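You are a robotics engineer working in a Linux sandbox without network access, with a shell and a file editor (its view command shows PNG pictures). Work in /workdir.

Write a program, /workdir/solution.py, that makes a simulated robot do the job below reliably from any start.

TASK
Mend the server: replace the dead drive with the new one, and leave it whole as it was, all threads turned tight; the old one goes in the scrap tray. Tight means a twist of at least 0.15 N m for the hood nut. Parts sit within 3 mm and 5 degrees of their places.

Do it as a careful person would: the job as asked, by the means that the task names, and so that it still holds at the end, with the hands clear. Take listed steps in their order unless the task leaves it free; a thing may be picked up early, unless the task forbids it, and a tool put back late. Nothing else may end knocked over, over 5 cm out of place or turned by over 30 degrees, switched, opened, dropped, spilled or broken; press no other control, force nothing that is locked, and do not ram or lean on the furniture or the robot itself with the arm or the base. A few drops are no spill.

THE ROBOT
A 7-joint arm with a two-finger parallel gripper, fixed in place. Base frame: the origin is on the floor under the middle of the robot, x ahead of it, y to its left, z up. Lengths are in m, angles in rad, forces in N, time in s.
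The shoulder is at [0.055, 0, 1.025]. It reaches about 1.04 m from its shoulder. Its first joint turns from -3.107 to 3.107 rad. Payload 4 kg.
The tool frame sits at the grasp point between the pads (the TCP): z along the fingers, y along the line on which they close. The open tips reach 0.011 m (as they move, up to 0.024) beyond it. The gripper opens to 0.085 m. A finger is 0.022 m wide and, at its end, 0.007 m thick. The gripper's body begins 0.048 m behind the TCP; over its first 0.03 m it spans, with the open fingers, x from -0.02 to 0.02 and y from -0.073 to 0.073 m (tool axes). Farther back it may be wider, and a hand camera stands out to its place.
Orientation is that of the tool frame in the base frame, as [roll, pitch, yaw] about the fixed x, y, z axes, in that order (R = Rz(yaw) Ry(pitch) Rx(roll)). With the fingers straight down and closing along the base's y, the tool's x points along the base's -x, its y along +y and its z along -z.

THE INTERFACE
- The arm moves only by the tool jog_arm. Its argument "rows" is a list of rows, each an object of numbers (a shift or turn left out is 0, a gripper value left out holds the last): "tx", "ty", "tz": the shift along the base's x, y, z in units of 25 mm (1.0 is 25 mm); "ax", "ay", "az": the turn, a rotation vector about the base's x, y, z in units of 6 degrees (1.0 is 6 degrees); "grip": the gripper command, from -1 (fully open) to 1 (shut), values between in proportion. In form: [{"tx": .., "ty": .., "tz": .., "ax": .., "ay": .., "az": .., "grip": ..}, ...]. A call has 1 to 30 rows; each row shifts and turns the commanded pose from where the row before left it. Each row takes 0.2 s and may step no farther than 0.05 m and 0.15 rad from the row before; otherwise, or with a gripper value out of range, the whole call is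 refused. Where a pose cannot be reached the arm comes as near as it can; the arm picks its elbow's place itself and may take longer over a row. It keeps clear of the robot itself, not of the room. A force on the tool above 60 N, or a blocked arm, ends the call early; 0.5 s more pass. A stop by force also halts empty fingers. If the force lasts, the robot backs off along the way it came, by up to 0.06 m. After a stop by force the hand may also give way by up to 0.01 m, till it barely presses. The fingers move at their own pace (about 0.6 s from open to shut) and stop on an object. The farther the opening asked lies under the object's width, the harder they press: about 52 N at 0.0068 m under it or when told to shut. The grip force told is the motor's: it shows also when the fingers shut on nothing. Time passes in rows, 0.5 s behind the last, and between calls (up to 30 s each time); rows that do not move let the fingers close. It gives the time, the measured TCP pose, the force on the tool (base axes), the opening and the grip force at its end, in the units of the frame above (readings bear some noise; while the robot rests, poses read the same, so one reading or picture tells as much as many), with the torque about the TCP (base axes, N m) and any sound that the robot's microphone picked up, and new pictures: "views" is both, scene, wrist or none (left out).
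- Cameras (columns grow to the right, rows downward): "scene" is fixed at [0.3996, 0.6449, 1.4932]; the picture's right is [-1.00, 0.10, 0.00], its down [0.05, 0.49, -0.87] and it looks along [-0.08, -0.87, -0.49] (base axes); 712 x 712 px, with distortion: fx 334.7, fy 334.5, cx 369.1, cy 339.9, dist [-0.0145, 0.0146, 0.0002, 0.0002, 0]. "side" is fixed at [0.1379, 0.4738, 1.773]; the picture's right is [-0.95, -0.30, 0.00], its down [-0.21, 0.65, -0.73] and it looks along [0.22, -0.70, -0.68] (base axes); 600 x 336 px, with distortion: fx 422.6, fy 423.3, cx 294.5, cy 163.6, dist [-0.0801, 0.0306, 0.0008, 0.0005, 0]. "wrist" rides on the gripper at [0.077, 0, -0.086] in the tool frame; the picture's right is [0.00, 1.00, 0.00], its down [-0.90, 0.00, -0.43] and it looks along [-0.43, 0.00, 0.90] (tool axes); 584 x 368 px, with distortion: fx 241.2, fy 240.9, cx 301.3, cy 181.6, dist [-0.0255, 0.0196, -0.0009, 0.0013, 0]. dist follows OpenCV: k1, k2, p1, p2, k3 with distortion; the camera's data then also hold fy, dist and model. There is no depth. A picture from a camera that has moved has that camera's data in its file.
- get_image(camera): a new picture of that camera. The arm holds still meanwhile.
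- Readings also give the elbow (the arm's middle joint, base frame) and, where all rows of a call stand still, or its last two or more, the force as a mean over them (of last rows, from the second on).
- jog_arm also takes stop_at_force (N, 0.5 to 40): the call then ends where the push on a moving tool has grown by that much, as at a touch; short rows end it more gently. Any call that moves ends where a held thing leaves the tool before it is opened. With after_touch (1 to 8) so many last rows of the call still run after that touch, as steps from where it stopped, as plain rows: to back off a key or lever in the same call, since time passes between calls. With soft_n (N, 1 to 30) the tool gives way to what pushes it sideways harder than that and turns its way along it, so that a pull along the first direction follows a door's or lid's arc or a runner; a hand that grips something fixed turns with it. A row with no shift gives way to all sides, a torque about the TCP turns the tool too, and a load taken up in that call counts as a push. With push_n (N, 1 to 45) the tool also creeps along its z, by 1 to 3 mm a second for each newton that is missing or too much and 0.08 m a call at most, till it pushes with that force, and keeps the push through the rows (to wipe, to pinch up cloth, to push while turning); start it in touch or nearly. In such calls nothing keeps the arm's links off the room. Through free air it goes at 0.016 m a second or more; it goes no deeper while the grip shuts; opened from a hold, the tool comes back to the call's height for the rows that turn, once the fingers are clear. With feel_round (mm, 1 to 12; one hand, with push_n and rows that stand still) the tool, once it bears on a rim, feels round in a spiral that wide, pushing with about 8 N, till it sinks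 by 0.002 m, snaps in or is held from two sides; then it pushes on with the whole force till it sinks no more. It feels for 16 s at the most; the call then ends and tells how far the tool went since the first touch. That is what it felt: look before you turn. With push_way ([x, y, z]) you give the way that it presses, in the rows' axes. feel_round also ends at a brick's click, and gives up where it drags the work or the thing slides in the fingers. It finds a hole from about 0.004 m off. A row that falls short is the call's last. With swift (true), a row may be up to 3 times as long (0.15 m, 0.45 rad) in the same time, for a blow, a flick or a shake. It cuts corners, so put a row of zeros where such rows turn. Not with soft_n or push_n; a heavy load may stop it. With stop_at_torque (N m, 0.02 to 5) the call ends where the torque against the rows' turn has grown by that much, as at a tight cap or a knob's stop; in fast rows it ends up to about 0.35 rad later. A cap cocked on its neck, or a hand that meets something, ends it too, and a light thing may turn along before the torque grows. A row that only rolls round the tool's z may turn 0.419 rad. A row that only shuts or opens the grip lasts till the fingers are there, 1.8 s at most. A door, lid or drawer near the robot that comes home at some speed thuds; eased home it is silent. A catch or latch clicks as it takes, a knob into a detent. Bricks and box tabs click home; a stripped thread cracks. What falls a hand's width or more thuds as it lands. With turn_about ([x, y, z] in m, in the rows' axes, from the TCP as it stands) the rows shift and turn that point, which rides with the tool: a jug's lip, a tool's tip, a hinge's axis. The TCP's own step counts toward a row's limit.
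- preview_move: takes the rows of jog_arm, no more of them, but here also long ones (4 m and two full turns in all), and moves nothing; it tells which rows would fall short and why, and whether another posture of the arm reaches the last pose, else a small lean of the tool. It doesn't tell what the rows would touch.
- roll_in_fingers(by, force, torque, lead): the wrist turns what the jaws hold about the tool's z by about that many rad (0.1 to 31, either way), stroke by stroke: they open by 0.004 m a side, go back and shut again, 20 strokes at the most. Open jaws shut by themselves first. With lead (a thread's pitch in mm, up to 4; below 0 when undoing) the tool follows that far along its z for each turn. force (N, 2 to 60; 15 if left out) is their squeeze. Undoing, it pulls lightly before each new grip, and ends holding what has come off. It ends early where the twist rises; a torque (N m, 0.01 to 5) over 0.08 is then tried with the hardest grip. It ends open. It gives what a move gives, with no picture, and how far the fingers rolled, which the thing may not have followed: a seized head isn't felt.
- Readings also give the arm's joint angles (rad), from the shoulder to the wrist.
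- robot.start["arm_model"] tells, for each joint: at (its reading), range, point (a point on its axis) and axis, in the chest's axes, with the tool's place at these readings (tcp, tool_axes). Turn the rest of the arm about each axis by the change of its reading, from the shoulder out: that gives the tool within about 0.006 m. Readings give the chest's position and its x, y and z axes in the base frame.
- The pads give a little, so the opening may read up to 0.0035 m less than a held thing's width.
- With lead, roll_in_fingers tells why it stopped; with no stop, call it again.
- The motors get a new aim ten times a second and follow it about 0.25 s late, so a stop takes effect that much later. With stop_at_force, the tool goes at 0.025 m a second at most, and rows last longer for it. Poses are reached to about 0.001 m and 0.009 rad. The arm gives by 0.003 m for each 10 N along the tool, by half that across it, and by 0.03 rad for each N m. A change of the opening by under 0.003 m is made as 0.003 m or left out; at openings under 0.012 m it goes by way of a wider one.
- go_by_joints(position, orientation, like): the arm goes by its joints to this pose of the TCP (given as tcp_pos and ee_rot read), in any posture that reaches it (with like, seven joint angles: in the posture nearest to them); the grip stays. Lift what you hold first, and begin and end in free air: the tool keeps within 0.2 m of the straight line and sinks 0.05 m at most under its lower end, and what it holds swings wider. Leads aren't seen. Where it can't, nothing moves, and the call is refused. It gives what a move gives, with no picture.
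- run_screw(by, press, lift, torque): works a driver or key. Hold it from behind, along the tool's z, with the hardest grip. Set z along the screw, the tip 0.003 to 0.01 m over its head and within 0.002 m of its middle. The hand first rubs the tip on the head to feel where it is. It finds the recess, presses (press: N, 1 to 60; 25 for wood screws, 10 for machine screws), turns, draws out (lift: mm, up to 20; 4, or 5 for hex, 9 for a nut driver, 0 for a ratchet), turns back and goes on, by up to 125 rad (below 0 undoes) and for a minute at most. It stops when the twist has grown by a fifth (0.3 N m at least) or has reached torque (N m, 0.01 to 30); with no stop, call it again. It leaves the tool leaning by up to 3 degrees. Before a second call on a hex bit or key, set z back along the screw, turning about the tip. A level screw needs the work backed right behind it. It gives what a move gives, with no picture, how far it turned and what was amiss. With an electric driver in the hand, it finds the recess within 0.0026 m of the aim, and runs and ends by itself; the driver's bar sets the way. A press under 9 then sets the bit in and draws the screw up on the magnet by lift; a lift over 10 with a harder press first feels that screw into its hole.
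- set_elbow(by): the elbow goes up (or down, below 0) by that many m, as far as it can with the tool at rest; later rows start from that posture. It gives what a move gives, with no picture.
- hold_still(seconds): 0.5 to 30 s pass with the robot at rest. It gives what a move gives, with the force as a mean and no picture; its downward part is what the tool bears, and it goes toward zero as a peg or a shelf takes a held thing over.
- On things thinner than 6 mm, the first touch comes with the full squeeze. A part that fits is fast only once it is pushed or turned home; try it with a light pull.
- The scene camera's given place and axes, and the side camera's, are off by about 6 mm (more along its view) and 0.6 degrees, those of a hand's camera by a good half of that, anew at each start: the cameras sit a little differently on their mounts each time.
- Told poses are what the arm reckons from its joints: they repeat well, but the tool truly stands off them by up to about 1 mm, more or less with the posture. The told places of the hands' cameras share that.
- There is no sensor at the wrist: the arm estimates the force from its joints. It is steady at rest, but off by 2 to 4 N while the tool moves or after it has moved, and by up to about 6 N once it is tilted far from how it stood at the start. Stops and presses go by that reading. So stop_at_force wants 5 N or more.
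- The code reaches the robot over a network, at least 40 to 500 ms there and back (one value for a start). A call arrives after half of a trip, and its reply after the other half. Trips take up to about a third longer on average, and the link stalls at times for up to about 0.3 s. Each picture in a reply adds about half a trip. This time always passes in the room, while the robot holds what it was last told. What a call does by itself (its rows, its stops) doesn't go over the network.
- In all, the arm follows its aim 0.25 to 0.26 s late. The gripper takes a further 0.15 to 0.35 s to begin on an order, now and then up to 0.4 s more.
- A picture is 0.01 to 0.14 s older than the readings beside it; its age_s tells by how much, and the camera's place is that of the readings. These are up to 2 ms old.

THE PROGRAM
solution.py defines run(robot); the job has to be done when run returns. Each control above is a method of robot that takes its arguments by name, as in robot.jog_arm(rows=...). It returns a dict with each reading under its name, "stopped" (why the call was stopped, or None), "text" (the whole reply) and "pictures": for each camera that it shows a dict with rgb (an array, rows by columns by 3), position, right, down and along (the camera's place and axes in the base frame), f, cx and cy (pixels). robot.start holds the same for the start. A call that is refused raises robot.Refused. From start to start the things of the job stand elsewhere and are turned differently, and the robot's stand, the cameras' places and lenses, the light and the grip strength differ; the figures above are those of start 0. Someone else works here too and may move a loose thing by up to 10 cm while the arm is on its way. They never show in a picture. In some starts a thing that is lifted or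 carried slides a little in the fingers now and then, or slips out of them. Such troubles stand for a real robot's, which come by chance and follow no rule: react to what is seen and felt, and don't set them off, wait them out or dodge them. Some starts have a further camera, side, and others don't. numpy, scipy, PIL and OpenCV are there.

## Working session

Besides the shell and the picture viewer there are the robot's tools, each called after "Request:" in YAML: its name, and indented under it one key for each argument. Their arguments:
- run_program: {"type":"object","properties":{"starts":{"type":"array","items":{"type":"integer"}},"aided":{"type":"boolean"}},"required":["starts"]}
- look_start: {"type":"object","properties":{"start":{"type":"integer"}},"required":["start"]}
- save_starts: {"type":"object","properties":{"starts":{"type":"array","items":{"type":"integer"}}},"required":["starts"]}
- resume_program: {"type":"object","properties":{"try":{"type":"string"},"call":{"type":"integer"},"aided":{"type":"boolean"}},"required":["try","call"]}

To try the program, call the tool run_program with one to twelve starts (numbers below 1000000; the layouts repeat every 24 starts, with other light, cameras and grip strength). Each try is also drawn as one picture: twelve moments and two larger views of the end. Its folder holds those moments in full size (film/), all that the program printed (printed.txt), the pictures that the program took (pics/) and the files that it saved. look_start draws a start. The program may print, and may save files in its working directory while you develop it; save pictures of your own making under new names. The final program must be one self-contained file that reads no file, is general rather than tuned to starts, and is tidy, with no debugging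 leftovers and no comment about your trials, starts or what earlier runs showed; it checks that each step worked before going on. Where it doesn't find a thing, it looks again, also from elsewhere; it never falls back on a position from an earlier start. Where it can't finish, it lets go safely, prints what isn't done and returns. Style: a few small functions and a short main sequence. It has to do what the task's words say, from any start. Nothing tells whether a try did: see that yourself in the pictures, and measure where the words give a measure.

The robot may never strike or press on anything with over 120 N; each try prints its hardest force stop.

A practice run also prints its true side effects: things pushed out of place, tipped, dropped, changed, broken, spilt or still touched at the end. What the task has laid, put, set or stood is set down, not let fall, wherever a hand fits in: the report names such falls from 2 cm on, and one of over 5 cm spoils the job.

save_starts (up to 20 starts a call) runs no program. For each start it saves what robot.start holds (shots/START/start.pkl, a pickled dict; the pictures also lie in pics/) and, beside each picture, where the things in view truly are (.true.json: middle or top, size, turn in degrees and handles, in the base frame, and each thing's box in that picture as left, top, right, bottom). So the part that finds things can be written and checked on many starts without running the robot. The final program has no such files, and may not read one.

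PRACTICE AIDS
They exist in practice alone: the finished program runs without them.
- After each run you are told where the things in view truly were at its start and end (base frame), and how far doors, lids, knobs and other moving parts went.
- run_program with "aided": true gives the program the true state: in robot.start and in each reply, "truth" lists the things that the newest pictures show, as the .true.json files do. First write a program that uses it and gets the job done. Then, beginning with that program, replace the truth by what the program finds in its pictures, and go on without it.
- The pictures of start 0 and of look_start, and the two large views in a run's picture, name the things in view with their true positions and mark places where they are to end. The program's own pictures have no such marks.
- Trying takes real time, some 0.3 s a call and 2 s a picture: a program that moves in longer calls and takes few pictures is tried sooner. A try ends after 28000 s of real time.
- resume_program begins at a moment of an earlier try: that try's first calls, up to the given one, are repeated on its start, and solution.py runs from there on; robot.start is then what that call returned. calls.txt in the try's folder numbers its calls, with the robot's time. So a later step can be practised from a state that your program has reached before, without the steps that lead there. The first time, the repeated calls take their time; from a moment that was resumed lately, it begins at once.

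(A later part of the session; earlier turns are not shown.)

```bash
cd /workdir && cat dev/view.py
```

```text
# ---------------------------------------------------------------- pictures


class View:
    """One picture with its camera. `mount` corrects the camera's told pose, in the camera's axes."""

    def __init__(self, picture, mount=np.eye(4), tool=None, gap=None, held=()):
        self.rgb = picture["rgb"].astype(np.float32)
        self.told = np.eye(4)
        self.told[:3] = np.column_stack([picture[key] for key in ("right", "down", "along", "position")])
        self.mount, self.tool = mount, tool
        self.lens = np.array([[picture["f"], 0, picture["cx"]],
                              [0, picture.get("fy", picture["f"]), picture["cy"]], [0, 0, 1]])
        self.dist = np.array(picture.get("dist", np.zeros(5)), float)
        self.smooth = cv2.GaussianBlur(self.rgb, (0, 0), 0.8)
        self.grey, log = self.smooth.mean(axis=2), np.log(self.smooth + 8)
        self.tint = np.dstack([log[..., 1] - log[..., 0], log[..., 1] - log[..., 2]])
        self.clear = np.ones(self.rgb.shape[:2], np.uint8)
        if tool is not None:
            for part in hand_parts(gap) + list(held):
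                cv2.fillConvexPoly(self.clear, self.outline(apply(tool, part)).round().astype(np.int32), 0)

    @property
    def camera(self):
        return self.told @ self.mount

    def project(self, points, mount=None):
        camera = self.camera if mount is None else self.told @ mount
        local = (np.asarray(points) - camera[:3, 3]) @ camera[:3, :3]
        x, y = np.clip(local[..., :2] / np.maximum(local[..., 2:], 1e-3), -3, 3).T
        k1, k2, p1, p2 = self.dist[:4]
        square = np.minimum(x * x + y * y, 3.0)
        scale = 1 + k1 * square + k2 * square ** 2
        u = x * scale + 2 * p1 * x * y + p2 * (square + 2 * x * x)
        v = y * scale + 2 * p2 * x * y + p1 * (square + 2 * y * y)
        return np.stack([u.T, v.T], -1) * self.lens[[0, 1], [0, 1]] + self.lens[:2, 2]

    def eye_in(self, pose):
        return apply(np.linalg.inv(pose), self.camera[:3, 3])

    def span(self, length, z):
        """How many pixels a length covers at height z under the camera."""
        return int(length * self.lens[0, 0] / max(self.camera[2, 3] - z, 0.05))

    def outline(self, points):
        return cv2.convexHull(self.project(points).astype(np.float32))[:, 0]

    def on_plane(self, pixels, z):
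        """Where the pixels' rays meet the level plane at height z."""
        flat = cv2.undistortPoints(np.asarray(pixels, float).reshape(-1, 1, 2), self.lens, self.dist)[:, 0]
        rays = np.column_stack([flat, np.ones(len(flat))]) @ self.camera[:3, :3].T
        eye = self.camera[:3, 3]
        return eye + rays * ((z - eye[2]) / np.minimum(rays[:, 2:], -1e-3))

    def sample(self, image, pixels, order=cv2.INTER_LINEAR):
        """The image's values at an array of pixels; zero outside the picture."""
        grid = pixels.reshape(-1, pixels.shape[-2], 2).astype(np.float32)
        values = cv2.remap(image, grid, None, order, borderMode=cv2.BORDER_CONSTANT)
        return values.reshape(pixels.shape[:-1] + image.shape[2:])

    def sees(self, pixels):
        return self.sample(self.clear, pixels, cv2.INTER_NEAREST) > 0

    def read(self, image, points):
        """The image's values at those of the points that are in sight."""
        pixels = self.project(points)
        return self.sample(np.float32(image), pixels)[self.sees(pixels)]


def hand_parts(gap):
    """Convex pieces of the gripper, in the tool frame."""
    tip, parts = tip_reach(gap), [box(0.017, 0.04, -0.06, -0.047)]
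    for side in (-1, 1):
        pad = box(0.0125, 0.006, tip - 0.04, tip + 0.001) + (0, side * (gap / 2 + 0.005), 0)
        joint = box(0.015, 0.016, tip - 0.05, tip - 0.037) + (0, side * (gap / 2 + 0.015), 0)
        knuckle = box(0.015, 0.03, -0.08, -0.06) + (0, side * (0.035 + gap / 8), 0)
        parts += [pad, np.vstack([joint, knuckle])]
    return parts


def find_edges(view, model, pose, reach):
    """For the model's points: the picture's edge within `reach` pixels, its normal, and its weight."""
    points = apply(pose, model[:, :3])
    pixels = view.project(points)
    along = view.project(points + 1e-4 * model[:, 3:] @ pose[:3, :3].T) - pixels
    normal = along[:, ::-1] * (1, -1) / (np.linalg.norm(along, axis=1, keepdims=True) + 1e-12)
    steps = np.arange(-reach - 1, reach + 1.01, 0.5)
    line = pixels[:, None] + steps[:, None] * normal[:, None]
    colours = view.sample(view.smooth, line, cv2.INTER_CUBIC)
    slope = np.linalg.norm(colours[:, 2:] - colours[:, :-2], axis=2)
    before, here, after = slope[:, :-2], slope[:, 1:-1], slope[:, 2:]
    peaks = (here >= before) & (here > after) & (here > 4)
    merit = peaks * np.sqrt(here) * np.exp(-(steps[2:-2] / reach) ** 2)
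    at = np.arange(len(model)), merit.argmax(axis=1)
    offset = steps[2:-2][at[1]] + 0.25 * (before - after)[at] / np.minimum((before - 2 * here + after)[at], -1e-6)
    visible = view.sees(line[:, [0, len(steps) // 2, -1]]).all(axis=1)
    weight = visible * peaks[at] * np.minimum(here[at] / 15, 1)
    return pixels + (offset * peaks[at])[:, None] * normal, normal, weight, visible


def fit_edges(views, edges, pose, spread, reaches=(8, 5, 3, 2, 2), pivot=None, mount_spread=np.zeros(6)):
    """Lay a part's edges on those in the pictures. `edges` gives those that show from a point in its frame.

    `spread` tells how far the pose may give, as three shifts and three turns in its own axes or those of `pivot`;
    `mount_spread` tells the same of the camera's mount. Gives the pose and the share of edges that agree.
    """
    pivot, mount = pose if pivot is None else pivot, views[0].mount
    start, models = np.linalg.inv(pivot) @ pose, [edges(view.eye_in(pose)) for view in views]
    scale = np.concatenate([spread, mount_spread])
    free, values = np.flatnonzero(scale), np.zeros(12)

    def poses(values):
        change = values * scale
        return pivot @ frame(change[:3], change[3:6]) @ start, mount @ frame(change[6:9], change[9:])

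    def misses(values):
        pose, mount = poses(values)
        return np.concatenate([((view.project(apply(pose, model[:, :3]), mount) - target) * normal).sum(axis=1)
                               for view, model, (target, normal, _, _) in zip(views, models, found)])

    for reach in reaches:
        found = [find_edges(view, model, pose, reach) for view, model in zip(views, models)]
        strength = np.concatenate([each[2] for each in found])
        miss = misses(values)
        slopes = np.column_stack([(misses(values + 0.01 * np.eye(12)[i]) - miss) / 0.01 for i in free])
        step = np.zeros(len(free))
        for width in (1.0, 0.6, 0.4, 0.3, 0.25, 0.25):
            weight = strength / (1 + ((miss + slopes @ step) / (width * reach)) ** 2) ** 2
            step = -np.linalg.solve(slopes.T @ (weight[:, None] * slopes) + np.eye(len(free)),
                                    slopes.T @ (weight * miss) + values[free])
        values[free] += step
        pose, fitted = poses(values)
        for view in views:
            view.mount = fitted
    visible = np.concatenate([each[3] for each in found])
    agreeing = (np.abs(misses(values)) < 1.0) & (strength > 0)
    ways = np.abs(np.vstack(models)[:, 3:]).argmax(axis=1)
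    shares = [agreeing[ways == way].sum() / max(visible[ways == way].sum(), 0.3 * (ways == way).sum())
              for way in set(ways)]
    return pose, min(shares)


def blobs(mask, least=12, gap=0):
    """The pixels of each patch of a mask, largest first; pieces up to `gap` pixels apart count as one."""
    labels = ndimage.label(ndimage.maximum_filter(mask, gap + 1))[0] * mask
    patches = [np.argwhere(labels[part] == i + 1)[:, ::-1] + (part[1].start, part[0].start)
               for i, part in enumerate(ndimage.find_objects(labels))]
    return sorted((patch for patch in patches if len(patch) >= least), key=len, reverse=True)


def dark_patches(view, z, width):
    """Patches darker than their surroundings, up to `width` wide at height z."""
    size = view.span(width, z) | 1
    around = cv2.morphologyEx(view.grey, cv2.MORPH_CLOSE, cv2.getStructuringElement(cv2.MORPH_ELLIPSE, (size, size)))
    return [patch for share in (0.55, 0.75) for patch in blobs((view.grey < share * around) & (view.clear > 0))]


def rings(view, z, radius, cell=0.0015):
    """The middles of level circles of this radius at height z, the clearest first."""
    x, y = np.mgrid[-0.4:0.4:cell, -0.4:0.4:cell]
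    points = view.on_plane([view.lens[:2, 2]], z)[0] + np.dstack([x, y, 0 * x])
    pixels = view.project(points)
    along_x, along_y = np.gradient(np.log(view.sample(view.smooth, pixels) + 8), axis=(0, 1))
    slopes = ((along_x + 1j * along_y) ** 2).sum(axis=2) * view.sees(pixels)
    spokes = np.add.outer(np.arange(-10, 11), 1j * np.arange(-10, 11))
    ring = np.exp(-(np.abs(spokes) - radius / cell) ** 2 - 2j * np.angle(spokes))
    score = fftconvolve(slopes / (np.abs(slopes) + 0.002), ring / np.abs(ring).sum(), "same").real
    peaks = (score == ndimage.maximum_filter(score, 9)) & (score > 0.5)
    return points[peaks][np.argsort(-score[peaks])]


def footprint(view, patch, z):
    """The pose, length and width of the rectangle round a patch that lies at height z."""
    middle, (a, b), degrees = cv2.minAreaRect(view.on_plane(patch, z)[:, :2].astype(np.float32))
    return level((*middle, z), np.radians(degrees + 90 * (b > a))), max(a, b), min(a, b)


def crossing(views, masks):
    """The point where the rays through the middles of masks come nearest to each other."""
    across, eyes = [], [view.camera[:3, 3] for view in views]
    for view, mask, eye in zip(views, masks, eyes):
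        moments = cv2.moments(mask, True)
        middle = np.array([moments["m10"], moments["m01"]]) / max(moments["m00"], 1)
        ray = view.on_plane([middle], eye[2] - 1)[0] - eye
        across.append(np.eye(3) - np.outer(ray, ray) / (ray @ ray))
    return np.linalg.lstsq(sum(across), sum(each @ eye for each, eye in zip(across, eyes)), rcond=None)[0]


def match_masks(views, masks, paint, middle):
    """The pose, however turned, in which a part's painted picture covers the masks best, and how well it does."""
    def overlap(pose):
        pairs = [(paint(view, pose), mask) for view, mask in zip(views, masks)]
        return sum(cv2.countNonZero(a & b) for a, b in pairs) / sum(cv2.countNonZero(a | b) for a, b in pairs)

    def centred(tilt, yaw, spin):
        pose = level(target, yaw) @ frame(turn=(0, tilt, 0)) @ level(-middle, spin)
        return shifted(pose, *(target - crossing(views, [paint(view, pose) for view in views])))

    def refined(start, size):
        def posed(values):
            return start @ frame(middle + values[:3] / 25, values[3:]) @ frame(-middle)

        fit = minimize(lambda values: -overlap(posed(values)), np.zeros(6), method="Nelder-Mead",
                       options={"initial_simplex": size * np.eye(7, 6, -1), "xatol": 0.005, "fatol": 0.002})
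        return posed(fit.x), -fit.fun

    target, step = crossing(views, masks), np.pi / 6
    starts = [centred(tilt, yaw, spin) for tilt in np.arange(7) * step for spin in np.arange(6) * step
              for yaw in np.arange(0, 2 * np.pi, step / max(np.sin(tilt), 0.01))]
    pose, _ = best(refined(start, 0.2) for start in sorted(starts, key=overlap)[-8:])
    return refined(pose, 0.08)


def best(fits):
    return max(fits, key=lambda fit: fit[1], default=(None, 0))
```

```bash
cd /workdir && cat dev/parts.py
```

```text
# ---------------------------------------------------------------- the parts
# Each part's frame lies in the middle of its foot. The server's x runs along the row of bays.

CASE_HEIGHT, HOOD_HEIGHT, POST_TOP = 0.083, 0.049, 0.129
HANDLE_LENGTH, HANDLE_WIDTH, HANDLE_HEIGHT = 0.044, 0.014, 0.018
HOOD_TOP = CASE_HEIGHT + HOOD_HEIGHT
STUDS = (-0.064, 0.064)
BAYS, BAY_FLOOR = (-0.036, -0.012, 0.012, 0.036), 0.012
NUT_RADIUS, NUT_HEIGHT, NUT_PITCH = 0.0106, 0.013, 0.8
DRIVE_THICKNESS, DRIVE_WIDTH, DRIVE_BODY, DRIVE_HEIGHT = 0.015, 0.072, 0.1, 0.115
TRAY_FLOOR, TRAY_HEIGHT = 0.004, 0.034

SERVER_SHAPE = box(0.08, 0.05, 0, HOOD_TOP)
HOOD_SHAPE = box(0.081, 0.051, 0, HOOD_HEIGHT)
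NUT_SHAPE = np.vstack([circle(NUT_RADIUS, z, count=48)[:, :3] for z in (0.0004, NUT_HEIGHT - 0.0004)])
DRIVE_SHAPE = box(0.008, 0.037, 0, DRIVE_HEIGHT)
TRAY_SHAPE = box(0.085, 0.075, 0, TRAY_HEIGHT)

NUT_ON_SIDE = frame((-NUT_HEIGHT / 2, 0, NUT_RADIUS), (0, np.pi / 2, 0))
NUT_FLIPPED = frame((0, 0, NUT_HEIGHT), (0, np.pi, 0))

# A drive's coloured body and tab, then its bare disk and its labels.
DRIVE_COLOURED = np.vstack([sides(box(0.0075, 0.036, 0, DRIVE_BODY)),
                            sides(box(0.006, 0.018, DRIVE_BODY, DRIVE_HEIGHT))[:5]])
DRIVE_PANELS = np.vstack([DRIVE_COLOURED, sides(box(0.0075, 0.033, 0, 0.067))[[0, 1, 5]],
                          sides(box(0.0075, 0.025, 0.0755, 0.092))[:2], sides(box(0.0075, 0.027, 0.011, 0.062))[:2],
                          sides(box(0.0041, 0.0155, 0, DRIVE_HEIGHT))[4:5]])


def server_edges(eye):
    return rectangle(0.08, 0.05, HOOD_TOP)


def hood_edges(eye):
    return rectangle(0.08, 0.05, HOOD_HEIGHT)


def case_edges(eye):
    """The labels on the drives' tabs, the two posts and the rim."""
    return np.vstack([rectangle(0.0041, 0.0155, BAY_FLOOR + DRIVE_HEIGHT, x, 0.002) for x in BAYS]
                     + [circle(0.0057, POST_TOP, x, 24) for x in STUDS]
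                     + [rectangle(0.0765, 0.0465, CASE_HEIGHT, step=0.005)])


def nut_edges(eye):
    return silhouette(NUT_SHAPE, eye, 0.0013)


def drive_edges(eye):
    panels = DRIVE_PANELS[facing(DRIVE_PANELS, eye) > 0.25]
    return np.vstack([edge(panel[i - 1], panel[i], 0.002) for panel in panels for i in range(4)])


def paint_drive(view, pose):
    """The mask that a drive's colour makes in a picture."""
    mask, pixels = np.zeros_like(view.clear), np.int32(view.project(apply(pose, DRIVE_PANELS)) * 16)
    for i in np.flatnonzero(facing(DRIVE_PANELS, view.eye_in(pose)) > 0):
        cv2.fillConvexPoly(mask, pixels[i], int(i < len(DRIVE_COLOURED)), shift=4)
    return mask & view.clear


# room: what a part needs round it on the bench. holds: headings in which the hand can take it, with its width there.
# necks: how high over its foot it is taken when it stands, and when it lies.
Part = namedtuple("Part", "name shape edges room holds necks", defaults=[None] * 4)
DRIVE_HOLDS = [(quarter * np.pi / 2, (DRIVE_WIDTH, DRIVE_THICKNESS)[quarter % 2]) for quarter in range(4)]
SERVER = Part("server", SERVER_SHAPE, server_edges, 0.012)
HOOD = Part("hood", HOOD_SHAPE, hood_edges, 0.035)
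NUT = Part("nut", NUT_SHAPE, nut_edges, 0.045, [(turn, 2 * NUT_RADIUS) for turn in ROUND], (0.0065, 0.0065))
DEAD_DRIVE = Part("dead drive", DRIVE_SHAPE, drive_edges, 0.03, DRIVE_HOLDS, (0.084, 0.064))
NEW_DRIVE = DEAD_DRIVE._replace(name="new drive")
TRAY = Part("scrap tray", TRAY_SHAPE)


def is_orange(view):
    return (view.tint[..., 0] < -0.3) & (view.tint[..., 1] > 0.3) & (view.smooth[..., 0] > 90)


def is_red(view):
    return (view.tint[..., 0] < -0.4) & (view.tint[..., 1] < 0.25) & (view.smooth[..., 0] > 50)


def is_blue(view):
    return (view.tint[..., 1] < -0.3) & (view.smooth[..., 2] > 50)


def is_green(view, bench_tint):
    tint = view.tint - bench_tint
    return ndimage.binary_opening((tint[..., 0] > 0.05) & (tint[..., 1] > 0.075), np.ones((2, 2)))


def is_bench(view, bench_tint):
    return np.linalg.norm(cv2.blur(view.tint, (3, 3)) - bench_tint, axis=2) < 0.08


def tint_round(view, pose, radii):
    """The commonest tint on rings round a pose."""
    tints = view.read(view.tint, apply(pose, np.vstack([circle(radius, 0, count=100)[:, :3] for radius in radii])))
    if not len(tints):
        return np.zeros(2)
    alike = np.linalg.norm(tints[:, None] - tints, axis=2) < 0.04
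    return tints[alike[alike.sum(axis=1).argmax()]].mean(axis=0)


def spot_hoods(view, z, z_spread=0.0):
    """Hoods with their foot near height z: a dark handle amid the right outline."""
    for patch in dark_patches(view, z + HOOD_HEIGHT, 0.04):
        handle, length, width = footprint(view, patch, z + HOOD_HEIGHT + 0.7 * HANDLE_HEIGHT)
        if 0.03 < length < 0.065 and 0.008 < width < 0.032:
            guess = level((*handle[:2, 3], z), yaw_of(handle))
            pose, share = fit_edges([view], hood_edges, guess, (0.01, 0.01, z_spread, 0, 0, 0.2))
            if apart(pose, guess) < 0.012:
                yield pose, share


def spot_servers(view):
    """Hoods at any height that stand out from a coloured ground, as their likenesses on the leaflet don't."""
    for hood, share in chain(*(spot_hoods(view, z, 0.03) for z in np.arange(0.62, 0.95, 0.025))):
        ground = tint_round(view, hood, (0.12, 0.15, 0.2))
        if share > 0.7 and np.linalg.norm(ground - tint_round(view, shifted(hood, z=HOOD_HEIGHT), (0.035,))) > 0.08:
            yield hood, share


def spot_cases(view, z):
    """Open cases that stand at height z, by the blue of the good drives."""
    for patch in blobs(is_blue(view), 60, 4)[:3]:
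        bar = footprint(view, patch, z + BAY_FLOOR + DRIVE_BODY)[0]
        guesses = [level((*bar[:2, 3], z), yaw_of(bar) + turn) @ frame((x, 0, 0))
                   for turn in (0, np.pi / 2) for x in np.arange(-0.048, 0.05, 0.006)]
        rough, _ = best(fit_edges([view], case_edges, guess, (0.01, 0.01, 0, 0, 0, 0.2), reaches=(8, 5, 3, 2))
                        for guess in guesses)
        yield fit_edges([view], case_edges, rough, (0.005, 0.005, 0, 0, 0, 0.1), reaches=(3, 2, 2))


def spot_trays(view, z):
    for patch in blobs(is_orange(view), 400, 2)[:3]:
        rim, *size = footprint(view, patch, z + TRAY_HEIGHT)
        yield shifted(rim, z=-TRAY_HEIGHT), 1 - 8 * np.abs(size - np.ptp(TRAY_SHAPE[:, :2], axis=0)).sum()


def spot_colour(view, mask, z):
    """Patches of a drive's colour near height z, each with how much of a drive it might be."""
    for patch in blobs(mask, 40, view.span(0.035, z))[:4]:
        pose, length, _ = footprint(view, patch, z)
        if 0.04 < length < 0.2:
            yield pose, len(patch) / view.span(0.025, z) ** 2


def spot_flat_nuts(view, z, where):
    """Nuts that lie flat at height z, at places that `where` allows."""
    def edges(eye):
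        return np.vstack([nut_edges(eye), circle(0.0028, NUT_HEIGHT, count=12)])

    guesses = [frame((x, y, z)) for x, y, _ in rings(view, z + NUT_HEIGHT, NUT_RADIUS)]
    for guess in [guess for guess in guesses[:40] if where(guess)][:6]:
        yield best(fit_edges([view], edges, shifted(guess, x, y), (0.002, 0.002, 0, 0, 0, 0), (3, 2, 2))
                   for x, y in product((0, -0.004, 0.004), repeat=2))


def spot_stray_nuts(view, z):
    """Dark spots at height z that have the outline of a nut, flat or on its side."""
    for patch in dark_patches(view, z, 0.04):
        middle, length, width = footprint(view, patch, z + 0.01)
        if 0.016 < length < 0.034 and width > 0.008:
            place = frame((*middle[:2, 3], z))
            guesses = [place] + [place @ frame(turn=(0, 0, turn)) @ NUT_ON_SIDE for turn in ROUND[:6]]
            yield best(fit_edges([view], nut_edges, guess, (0.003, 0.003, 0, 0, 0, 0.3), (4, 3, 2, 2), place)
                       for guess in guesses)
```

```bash
cd /workdir && cat dev/arm.py
```

```text
# ---------------------------------------------------------------- the arm

OPEN, PLAY = 0.085, 0.016
DOWN = frame(turn=(np.pi, 0, 0))


class Setback(Exception):
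    """A step went wrong; it may be tried again."""


class OutOfReach(Setback):
    """The arm can't get there."""


def hand(xyz, heading=0.0, lean=0.0):
    """A tool pose: fingers down, the camera toward `heading`, the fingers leaning that way by `lean`."""
    return level(xyz, heading) @ frame(turn=(0, -lean, 0)) @ DOWN


def backed(tool, by):
    return tool @ frame((0, 0, -by))


def step_between(a, b):
    """The shift and the turn, in the base's axes, from one pose to another."""
    return np.concatenate([b[:3, 3] - a[:3, 3], turn_of(b[:3, :3] @ a[:3, :3].T)])


def stepped(pose, step):
    return frame(pose[:3, 3] + step[:3], step[3:]) @ frame(turn=turn_of(pose))


def steps_along(poses):
    return [step_between(a, b) for a, b in zip(poses, poses[1:])]


def rows_of(steps):
    units = np.repeat([0.025, np.radians(6)], 3)
    return [dict(zip(("tx", "ty", "tz", "ax", "ay", "az"), (step / units).tolist())) for step in steps]


class Arm:
    """Moves in whole poses, and keeps track of the pose that it aims at and of what the fingers hold."""

    def __init__(self, robot):
        self.robot, self.reading = robot, robot.start
        model = robot.start["arm_model"]
        joints = np.array(model["point"])
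        self.shoulder = np.array([*joints[0, :2], joints[1, 2]]) + robot.start["chest position"]
        self.span = np.linalg.norm(np.diff(joints[[1, 3, 5]], axis=0), axis=1).sum() - 0.014
        self.wrist = np.linalg.norm(model["tcp"] - joints[5])
        self.eye = apply(np.linalg.inv(self.tool), robot.start["pictures"]["wrist"]["position"])
        self.aim, self.mount, self.sounds = self.tool, np.eye(4), ""
        self.part = self.load = self.width = None

    @property
    def tool(self):
        return frame(self.reading["tcp_pos"], Rotation.from_euler("xyz", self.reading["ee_rot"]).as_rotvec())

    @property
    def gap(self):
        return self.reading["finger_gap"]

    def do(self, control, **arguments):
        try:
            self.reading = getattr(self.robot, control)(**arguments)
        except self.robot.Refused as refusal:
            raise Setback(str(refusal))
        self.sounds += str(self.reading.get("heard", ""))
        if self.reading["stopped"] or control in ("roll_in_fingers", "set_elbow"):
            self.aim = self.tool
        if self.part and (self.gap < self.width - 0.005 or "left the tool" in self.reading["text"]):
            part, self.part = self.part, None
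            raise Setback(f"the {part.name} slipped out of the fingers")
        return self.reading["stopped"] or ""

    def look(self, past_load=True):
        held = [apply(self.load, self.part.shape)] if past_load and self.part else []
        picture = self.robot.get_image(camera="wrist")["pictures"]["wrist"]
        return View(picture, self.mount, self.tool, self.gap, held)

    def reaches(self, tool):
        return np.linalg.norm(backed(tool, self.wrist)[:3, 3] - self.shoulder) <= self.span

    def bearing(self, pose):
        x, y = pose[:2, 3] - self.shoulder[:2]
        return np.arctan2(y, x)

    def polar(self, tool, spin_near=0.0):
        """A tool pose as seen from the shoulder: bearing, radius, height, two tilts and the wrist's spin."""
        bearing = self.bearing(tool)
        turned = level((0, 0, 0), -bearing) @ tool @ DOWN
        tilt = np.cross((0, 0, 1), turned[:3, 2]) / np.sinc(tilt_of(turned) / np.pi)
        spin = spin_near + wrap(yaw_of(frame(turn=-tilt) @ turned) - spin_near)
        return np.array([bearing, np.linalg.norm(tool[:2, 3] - self.shoulder[:2]), tool[2, 3], *tilt[:2], spin])

    def unpolar(self, values):
        bearing, radius, z, tilt_x, tilt_y, spin = values
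        tilted = level((*self.shoulder[:2], z), bearing) @ frame((radius, 0, 0), (tilt_x, tilt_y, 0))
        return tilted @ frame(turn=(0, 0, spin)) @ DOWN

    def spin(self, tool):
        return abs(self.polar(tool)[5])

    def in_reach(self, values, change):
        """The pose of these polar values, changed bit by bit till the arm reaches it."""
        for count in range(100):
            tool = self.unpolar(values + count * np.array(change))
            if self.reaches(tool):
                return tool
        raise OutOfReach("a place is too far off")

    def leaned(self, tool):
        return self.in_reach(self.polar(tool), (0, -0.0005, 0, 0, -0.01, 0))

    def jog(self, steps, **options):
        """Run the steps, a row each. Gives why they were stopped, if they were."""
        for first in range(0, len(steps), 30):
            for step in steps[first:first + 30]:
                self.aim = stepped(self.aim, step)
            stopped = self.do("jog_arm", rows=rows_of(steps[first:first + 30]), **options)
            if stopped:
                return stopped
        miss = step_between(self.aim, self.tool)
        if np.linalg.norm(miss[:3]) < 0.002 and np.linalg.norm(miss[3:]) < 0.02:
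            self.aim = stepped(self.aim, 0.25 * miss)
        return ""

    def move(self, target, pace=0.005, **options):
        start, step = self.aim, step_between(self.aim, target)
        count = int(max(np.linalg.norm(step[:3]) / pace, np.linalg.norm(step[3:]) / 0.06)) + 1
        stopped = self.jog([step / count] * count, **options)
        if stopped and "row's line" in self.reading["text"]:
            gone = step_between(start, self.tool)[:3] @ step[:3] / max(step[:3] @ step[:3], 1e-12)
            self.aim = stepped(start, gone * step)
        return stopped

    def glide(self, target, pace=0.005, force=12):
        """Go straight to the target, feeling for anything in the way."""
        for _ in range(2):
            if not self.move(target, pace, stop_at_force=force):
                return
        raise Setback("something is in the way")

    def touch(self, depth, force=6, pace=0.002):
        """Go down by `depth` at most. Tells whether something was met."""
        return bool(self.move(shifted(self.aim, z=-depth), pace, stop_at_force=force))

    def path(self, corners):
        """Poses from the tool's own through corners that are given as polar values."""
        pace, poses = (0.016 if self.part else 0.028), [self.aim]
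        for a, b in zip(corners, corners[1:]):
            change = np.abs(b - a)
            length = np.linalg.norm([change[0] * max(a[1], b[1]), change[1], change[2]])
            count = int(np.ceil(max(length, change[[0, 3, 4, 5]].sum() / 3.2) / pace))
            for share in np.arange(1, count + 1) / max(count, 1):
                poses.append(self.in_reach(a + (b - a) * share ** 2 * (3 - 2 * share), (0, -0.002, 0, 0, 0, 0)))
        return poses

    def passable(self, poses):
        some = [poses[i] for i in np.unique(np.linspace(0, len(poses) - 1, 31).round().astype(int))]
        return len(some) < 2 or "robot's body" not in self.robot.preview_move(rows=rows_of(steps_along(some)))["text"]

    def travel(self, target, height):
        """Go up to `height`, round the shoulder, and down to the target; by a wider way if the robot's mast is near."""
        start, end = self.polar(self.aim, self.reading["joint angles"][6]), self.polar(target)
        floor = np.array([-np.inf, -np.inf, height, -np.inf, -np.inf, -np.inf])
        wide = np.array([end[0], 0.6, height + 0.11, 0, 0, end[5]])
        for by_way_of in ([], [wide]):
            poses = self.path([start, np.maximum(start, floor), *by_way_of, np.maximum(end, floor)])
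            if self.passable(poses):
                break
        else:
            raise OutOfReach("the robot's own body is in the way")
        stopped = self.jog(steps_along(poses))
        if stopped:
            raise (OutOfReach if "robot's body" in stopped else Setback)("the arm was stopped on its way")
        if end[2] < height:
            self.glide(target)

    def open(self, gap):
        self.part, gap = None, min(gap, OPEN)
        if abs(self.gap - gap) > 0.003:
            self.do("jog_arm", rows=[{"grip": 1 - 2 * gap / OPEN}])

    def grasp(self, part, pose, width):
        """Shut the fingers on the part at `pose`, which is `width` wide between them."""
        self.do("jog_arm", rows=[{"grip": 1.0}])
        self.do("hold_still", seconds=0.5)
        if abs(self.gap - width) > 0.004:
            self.open(max(width, self.gap) + PLAY)
            raise Setback(f"the fingers missed the {part.name}")
        self.part, self.load, self.width = part, np.linalg.inv(self.tool) @ pose, width

    @property
    def held(self):
        """The held part's pose."""
        return self.tool @ self.load

    def placing(self, pose):
        """The tool pose that puts the held part at `pose`."""
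        return pose @ np.linalg.inv(self.load)

    def depth(self, tool):
        """How far the fingers, or what they hold, reach below the TCP in this pose."""
        return max(0.024, tool[2, 3] - apply(tool @ self.load, self.part.shape)[:, 2].min()) if self.part else 0.024
```

```bash
cd /workdir && sed -n 1,330p dev/job.py
```

```text
# ---------------------------------------------------------------- finding things

HEADROOM = 0.16  # above the bench, over all that is worked on
FLAT = (0.004, 0.004, 0, 0, 0, 0.05)


class BenchMap:
    """Where the bench top is bare."""

    CELL = 0.005

    def __init__(self, views, z, tint):
        x, y = np.mgrid[-1:1:self.CELL, -1:1:self.CELL]
        self.points, self.tint = np.dstack([x, y, np.full(x.shape, z)]), tint
        self.bare = np.any([np.logical_and(*self.seen(view)) for view in views], axis=0)

    def seen(self, view):
        pixels = view.project(self.points)
        bare = ndimage.binary_erosion(ndimage.median_filter(is_bench(view, self.tint), 3), iterations=3, border_value=1)
        return view.sees(pixels), view.sample(np.uint8(bare), pixels) > 0

    def under(self, pose, shape, margin=0.0):
        half = np.abs(shape[:, :2]).max(axis=0) + margin
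        return (np.abs(apply(np.linalg.inv(pose), self.points)[..., :2]) < half).all(axis=2)

    def check(self, view, pose, shape):
        """Strike out what a new picture shows to be taken round a pose."""
        visible, bare = self.seen(view)
        self.bare &= bare | ~visible | ~self.under(pose, shape, 0.02)

    def room(self, places):
        """How far each place lies from the nearest thing or edge; below zero within one."""
        distance = ndimage.distance_transform_edt(self.bare) - ndimage.distance_transform_edt(~self.bare)
        cells = (np.moveaxis(np.asarray(places)[..., :2], -1, 0) + 1) / self.CELL
        return ndimage.map_coordinates(distance, cells, order=1, mode="nearest") * self.CELL

    def spots(self, pose, shape, margin):
        """Poses on the bench, turned like `pose`, where a shape has room; the nearest first."""
        places = self.points[self.bare][::3]
        room = self.room(places[:, None] + ground_plan(shape) @ pose[:3, :3].T).min(axis=1)
        cost = np.linalg.norm(places[:, :2] - pose[:2, 3], axis=1) + 10 * np.maximum(margin - room, 0)
        return (level(places[i], yaw_of(pose)) for i in np.argsort(cost) if room[i] > margin / 3)


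def ground_plan(shape):
    """A grid of points under a shape."""
    return np.array([(x, y, 0) for x, y in product(*np.linspace(shape.min(axis=0), shape.max(axis=0), 9).T[:2])])


def turned_like(pose, other):
    """The pose of a part that looks alike both ways round, taken the way nearer to `other`."""
    return pose if pose[:3, 0] @ other[:3, 0] > 0 else pose @ frame(turn=(0, 0, np.pi))


class Lookout:
    """The robot at the bench, with what it knows of the things there."""

    def __init__(self, robot):
        self.arm = Arm(robot)
        self.bench = 0.75
        self.tint = self.map = self.server = None
        self.places = {}

    def go(self, target):
        depth = max(self.arm.depth(self.arm.tool), self.arm.depth(target))
        self.arm.travel(target, self.bench + HEADROOM + depth)

    def look_from(self, tool):
        self.go(self.arm.leaned(tool))
        if not self.arm.part:
            self.arm.open(OPEN)
        return self.arm.look()

    def overviews(self, bearings=None):
        """Pictures from high over the bench, at those of the bearings that the arm can get to."""
        for bearing in self.arm.bearing(self.server) + np.array([0, 0.55, -0.55]) if bearings is None else bearings:
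            for radius, height in ((0.48, 0.43), (0.58, 0.32)):
                try:
                    view = self.look_from(self.arm.unpolar((bearing, radius, self.bench + height, 0, -0.35, 0)))
                except OutOfReach:
                    continue
                yield view
                break

    def above(self, pose):
        """The tool pose that has the camera straight over a thing."""
        place = (*pose[:2, 3], self.bench + 0.3 + self.arm.depth(self.arm.tool))
        return hand(place, self.arm.bearing(pose), 0.35) @ frame(-self.arm.eye)

    def amid_bench(self, view, pose, radius):
        """Whether the bench shows round a thing, as it doesn't round the pictures on the leaflet."""
        around = np.vstack([circle(share * radius, self.bench)[:, :3] for share in (1, 1.3, 1.6)])
        bare = view.read(is_bench(view, self.tint), around + (*pose[:2, 3], 0))
        return bare.sum() > 0.27 * len(bare) and apart(pose, self.server) < 0.7

    def find(self, name, spot, size, near=None, least=0.7):
        """Look for a thing where it was, then all over the bench, and prove it from straight above."""
        def seen(view):
            return sorted((fit for fit in spot(view) if self.amid_bench(view, fit[0], size)), key=lambda fit: -fit[1])

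        first = [] if near is None else [self.look_from(self.above(near))]
        for view in chain(first, self.overviews()):
            for rough, share in seen(view)[:3]:
                if share > least and view in first and apart(rough, near) < 0.03:
                    return rough
                if share > 0.6 * least:
                    pose, share = best(seen(self.look_from(self.above(rough))))
                    if share > least:
                        return pose
        raise Setback(f"the {name} is not to be seen")

    def find_part(self, part, spot, size, least=0.7):
        """Find a part, which keeps the way round that it was last known to have."""
        last = self.places.get(part.name)
        pose = self.find(part.name, spot, size, last, least)
        self.places[part.name] = turned_like(pose, self.server if last is None else last)
        return self.places[part.name]

    def find_server(self, z_spread=0.0):
        hood = self.find("server", lambda view: spot_hoods(view, self.bench + CASE_HEIGHT, z_spread), 0.13, self.server)
        self.server = turned_like(level((*hood[:2, 3], self.bench), yaw_of(hood)), self.server)

    def find_case(self):
        case = self.find("open case", lambda view: spot_cases(view, self.bench), 0.13, self.server, 0.6)
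        self.server = turned_like(case, self.server)

    def find_tray(self):
        return self.find_part(TRAY, lambda view: spot_trays(view, self.bench), 0.13, 0.85)

    def find_hood(self):
        def hoods(view):
            return chain(spot_hoods(view, self.bench), spot_hoods(view, self.bench + CASE_HEIGHT))

        self.places.setdefault(HOOD.name, self.server)
        return self.find_part(HOOD, hoods, 0.13)

    def find_new_drive(self):
        def drives(view):
            return spot_standing_drives(view, is_green(view, self.tint), self.bench + HOLDER_FLOOR)

        return self.find_part(NEW_DRIVE, drives, 0.1, 0.8)

    def find_nut(self):
        def nuts(view):
            return spot_nuts(view, self.bench, lambda pose: self.amid_bench(view, pose, 0.022))

        return self.find("loose nut", nuts, 0.022, least=0.72)

    def map_bench(self):
        self.map = BenchMap(list(self.overviews()), self.bench, self.tint)
        self.map.bare &= ~self.map.under(self.server, SERVER_SHAPE)

    def free_spot(self, near, shape, margin):
        for spot in self.map.spots(near, shape, margin):
            if 0.3 < self.arm.polar(spot @ DOWN)[1] < 0.64:
                return spot
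        raise Setback("there is no room on the bench")

    def bearings(self):
        """Where to look first: toward the orange tray in the fixed cameras' pictures, then round the hand."""
        start = self.arm.bearing(self.arm.tool)
        for name, picture in self.arm.robot.start["pictures"].items():
            view = View(picture)
            for patch in blobs(is_orange(view), 100)[:2] if name != "wrist" else []:
                place = frame(view.on_plane([patch.mean(axis=0)], self.bench)[0])
                if apart(place, frame(self.arm.shoulder)) < 1 and abs(self.arm.bearing(place) - start) < 1.8:
                    yield self.arm.bearing(place)
        yield from np.clip(start + np.array([0, -0.6, 0.6, -1.2, 1.2]), -2.8, 2.8)

    def survey(self):
        for glimpse in self.overviews(self.bearings()):
            hood, _ = best(spot_servers(glimpse))
            for view in [] if hood is None else self.overviews([self.arm.bearing(hood)]):
                hood, _ = best(spot_servers(view))
                if hood is not None:
                    facing = level((0, 0, 0), self.arm.bearing(hood) - np.pi / 2)
                    self.server = turned_like(shifted(hood, z=-CASE_HEIGHT), facing)
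                    self.bench, self.tint = self.server[2, 3], tint_round(view, self.server, (0.15, 0.2, 0.25, 0.3))
                    return
        raise Setback("the server is not to be seen")

    def calibrate(self):
        """Find how the hand's camera truly sits, from pictures of the hood all round."""
        self.find_server(z_spread=0.01)
        stands = [(0, 0, 0.13, 0), (-0.01, 0, 0.06, 0), (-0.05, -0.02, 0.06, 1), (0, -0.02, 0.13, 1),
                  (0.05, -0.02, 0.06, 1), (0.01, 0, 0.06, 2), (0, 0, 0.13, 2)]
        views = [self.look_from(self.server @ hand((x, y, HOOD_TOP + z), quarter * np.pi / 2))
                 for x, y, z, quarter in stands]
        server, share = fit_edges(views, SERVER_EDGES, self.server, (0.01, 0.01, 0, 0, 0, 0.05),
                                  (16, 12, 8, 5, 3, 2, 2, 2), (0.004, 0.004, 0.004, 0.008, 0.008, 0.008))
        if share < 0.75:
            raise Setback("the pictures of the hood don't agree")
        self.server, self.arm.mount = server, views[0].mount


# ---------------------------------------------------------------- handling things


class Handler(Lookout):
    """Takes parts up and puts them down."""

    def handier(self, grips, *poses):
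        """The grip that spins the wrist least at these poses of a part."""
        return min(grips, key=lambda grip: max(self.arm.spin(pose @ grip) for pose in poses))

    def roomiest(self, pose, height):
        """The grip from above that keeps fingers, knuckles and camera farthest from other things."""
        hand_points = [(0.09, 0, -0.08), (0, -0.05, -0.04), (0, 0.05, -0.04), (0, -0.03, 0), (0, 0.03, 0)]
        grips = [hand((0, 0, height), heading) for heading in np.arange(12) * np.pi / 6]
        grips = [grip for grip in grips if self.arm.spin(pose @ grip) < 2.2]
        room = np.minimum(self.map.room([apply(pose @ grip, hand_points) for grip in grips]), 0.04).sum(axis=1)
        return grips[np.argmax(room - [0.003 * self.arm.spin(pose @ grip) for grip in grips])]

    def feel_bench(self):
        """Take the bench's height with the finger tips."""
        self.map_bench()
        spot = self.free_spot(self.server, box(0.04, 0.04, 0, 0), 0.035)
        self.arm.open(0.036)
        self.go(spot @ self.roomiest(spot, 0.05))
        heights = []
        while len(heights) < 2 or abs(heights[-1] - heights[-2]) > 0.001:
            if len(heights) > 5 or not self.arm.touch(0.06, pace=0.001 if heights else 0.003):
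                raise Setback("the bench was not felt")
            heights.append(self.arm.tool[2, 3] - tip_reach(self.arm.gap))
            self.arm.move(shifted(self.arm.tool, z=0.008))
        self.bench = self.server[2, 3] = heights[-1]

    def line_up(self, pose, edges, grip, back):
        """Bring the hand to `back` short of its grip on a part, by what the camera shows. Gives the part's pose."""
        self.go(backed(pose @ grip, back))
        for _ in range(3):
            seen, share = fit_edges([self.arm.look()], edges, pose, FLAT)
            if share < 0.45:
                raise Setback("a part is no longer where it was seen")
            change, pose = apart(seen, pose), seen
            self.arm.move(backed(pose @ grip, back))
            if change < 0.0015:
                break
        return pose

    def take(self, part, pose, edges, grip, width, back=0.035):
        """Line up over a part, go down round it and grasp it. Gives the pose that it had."""
        self.arm.open(width + PLAY)
        pose = self.line_up(pose, edges, grip, back)
        self.arm.glide(pose @ grip, 0.003, 8)
        self.arm.grasp(part, pose, width)
        return pose

    def lift(self, to, force=15):
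        """Lift the held part straight up, till it is this high over the bench."""
        by = self.bench + to + self.arm.depth(self.arm.tool) - self.arm.tool[2, 3]
        self.arm.glide(shifted(self.arm.aim, z=max(by, 0)), 0.004, force)

    def check_load(self):
        """See how the held part lies in the fingers now: it may have slid along them, or swung between them."""
        arm, view = self.arm, self.arm.look(past_load=False)
        edges = arm.part.edges(eye_in(view, arm.held))
        in_tool = np.hstack([apply(arm.load, edges[:, :3]), edges[:, 3:] @ arm.load[:3, :3].T])
        spread, swings, least = (0.003, 0.001, 0.003, 0.01, 0.04, 0.01), np.linspace(-0.16, 0.16, 9), 0.8
        if arm.part is NUT:
            spread, swings, least = (0.0003, 0, 0.003, 0, 0, 0), [0], 0.5
        moved, share = best(fit_edges([view], in_tool, arm.tool @ frame((0, 0, z), (0, swing, 0)), spread, (5, 3, 2, 2))
                            for z in (0, -0.003, 0.003, 0.006, 0.009) for swing in swings)
        if share > least:
            arm.load = np.linalg.inv(arm.tool) @ moved @ arm.load

    def lower(self, pose, over):
        """Lower the held part from `over` a pose till it bears on something. Gives how high it stopped."""
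        self.arm.move(self.arm.placing(shifted(pose, z=over)))
        for _ in range(2):
            self.arm.touch(over + 0.012)
            over = self.arm.held[2, 3] - pose[2, 3]
            if over < 0.002:
                break
        if over < -0.009:
            raise Setback(f"nothing was felt under the {self.arm.part.name}")
        return over

    def seat(self, pose, over, slack):
        """Put the held part home; where it lands on an edge, try a little to each side."""
        self.go(self.arm.placing(shifted(pose, z=over)))
        self.check_load()
        around = [(r * np.cos(a), r * np.sin(a), 0) for r in (0.0012, 0.0024) for a in np.arange(6) * np.pi / 3]
        for count, offset in enumerate([(0, 0, 0)] * 2 + around):
            high = self.lower(pose @ frame(offset), over)
            if high < slack:
                return
            self.arm.move(shifted(self.arm.aim, z=0.006))
            if count % 4 == 0:
                self.check_load()
            over = self.arm.held[2, 3] - pose[2, 3]
        raise Setback(f"the {self.arm.part.name} doesn't go home")

    def let_go(self):
        """Open the fingers and draw them back."""
        self.places[self.arm.part.name] = self.arm.held
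        self.arm.open(self.arm.width + PLAY)
        self.arm.move(backed(self.arm.aim, 0.04), 0.008)

    def park(self, near):
        """Set the held part down on bare bench, close to the pose `near` and turned like it."""
        part = self.arm.part
        for _ in range(4):
            spot = self.free_spot(level(near[:3, 3], yaw_of(near)), part.shape, part.room)
            self.go(self.arm.placing(shifted(spot, z=HEADROOM)))
            self.map.check(self.arm.look(), spot, part.shape)
            if self.map.room(apply(spot, ground_plan(part.shape))).min() > part.room / 3:
                break
        self.check_load()
        self.go(self.arm.placing(shifted(spot, z=0.02)))
        if self.lower(spot, 0.02) > 0.008:
            self.map.bare &= ~self.map.under(spot, part.shape)
            raise Setback(f"the place for the {part.name} is taken")
        self.let_go()

    def free_hand(self):
        """Put down what the hand holds: on a bare spot or, failing that, on what is under it."""
        try:
            if self.arm.part:
                self.lift(HEADROOM)
                self.park(self.arm.held)
        except Setback:
            if self.arm.part:
                self.arm.touch(0.3, pace=0.004)
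                self.let_go()


# ---------------------------------------------------------------- the job
```

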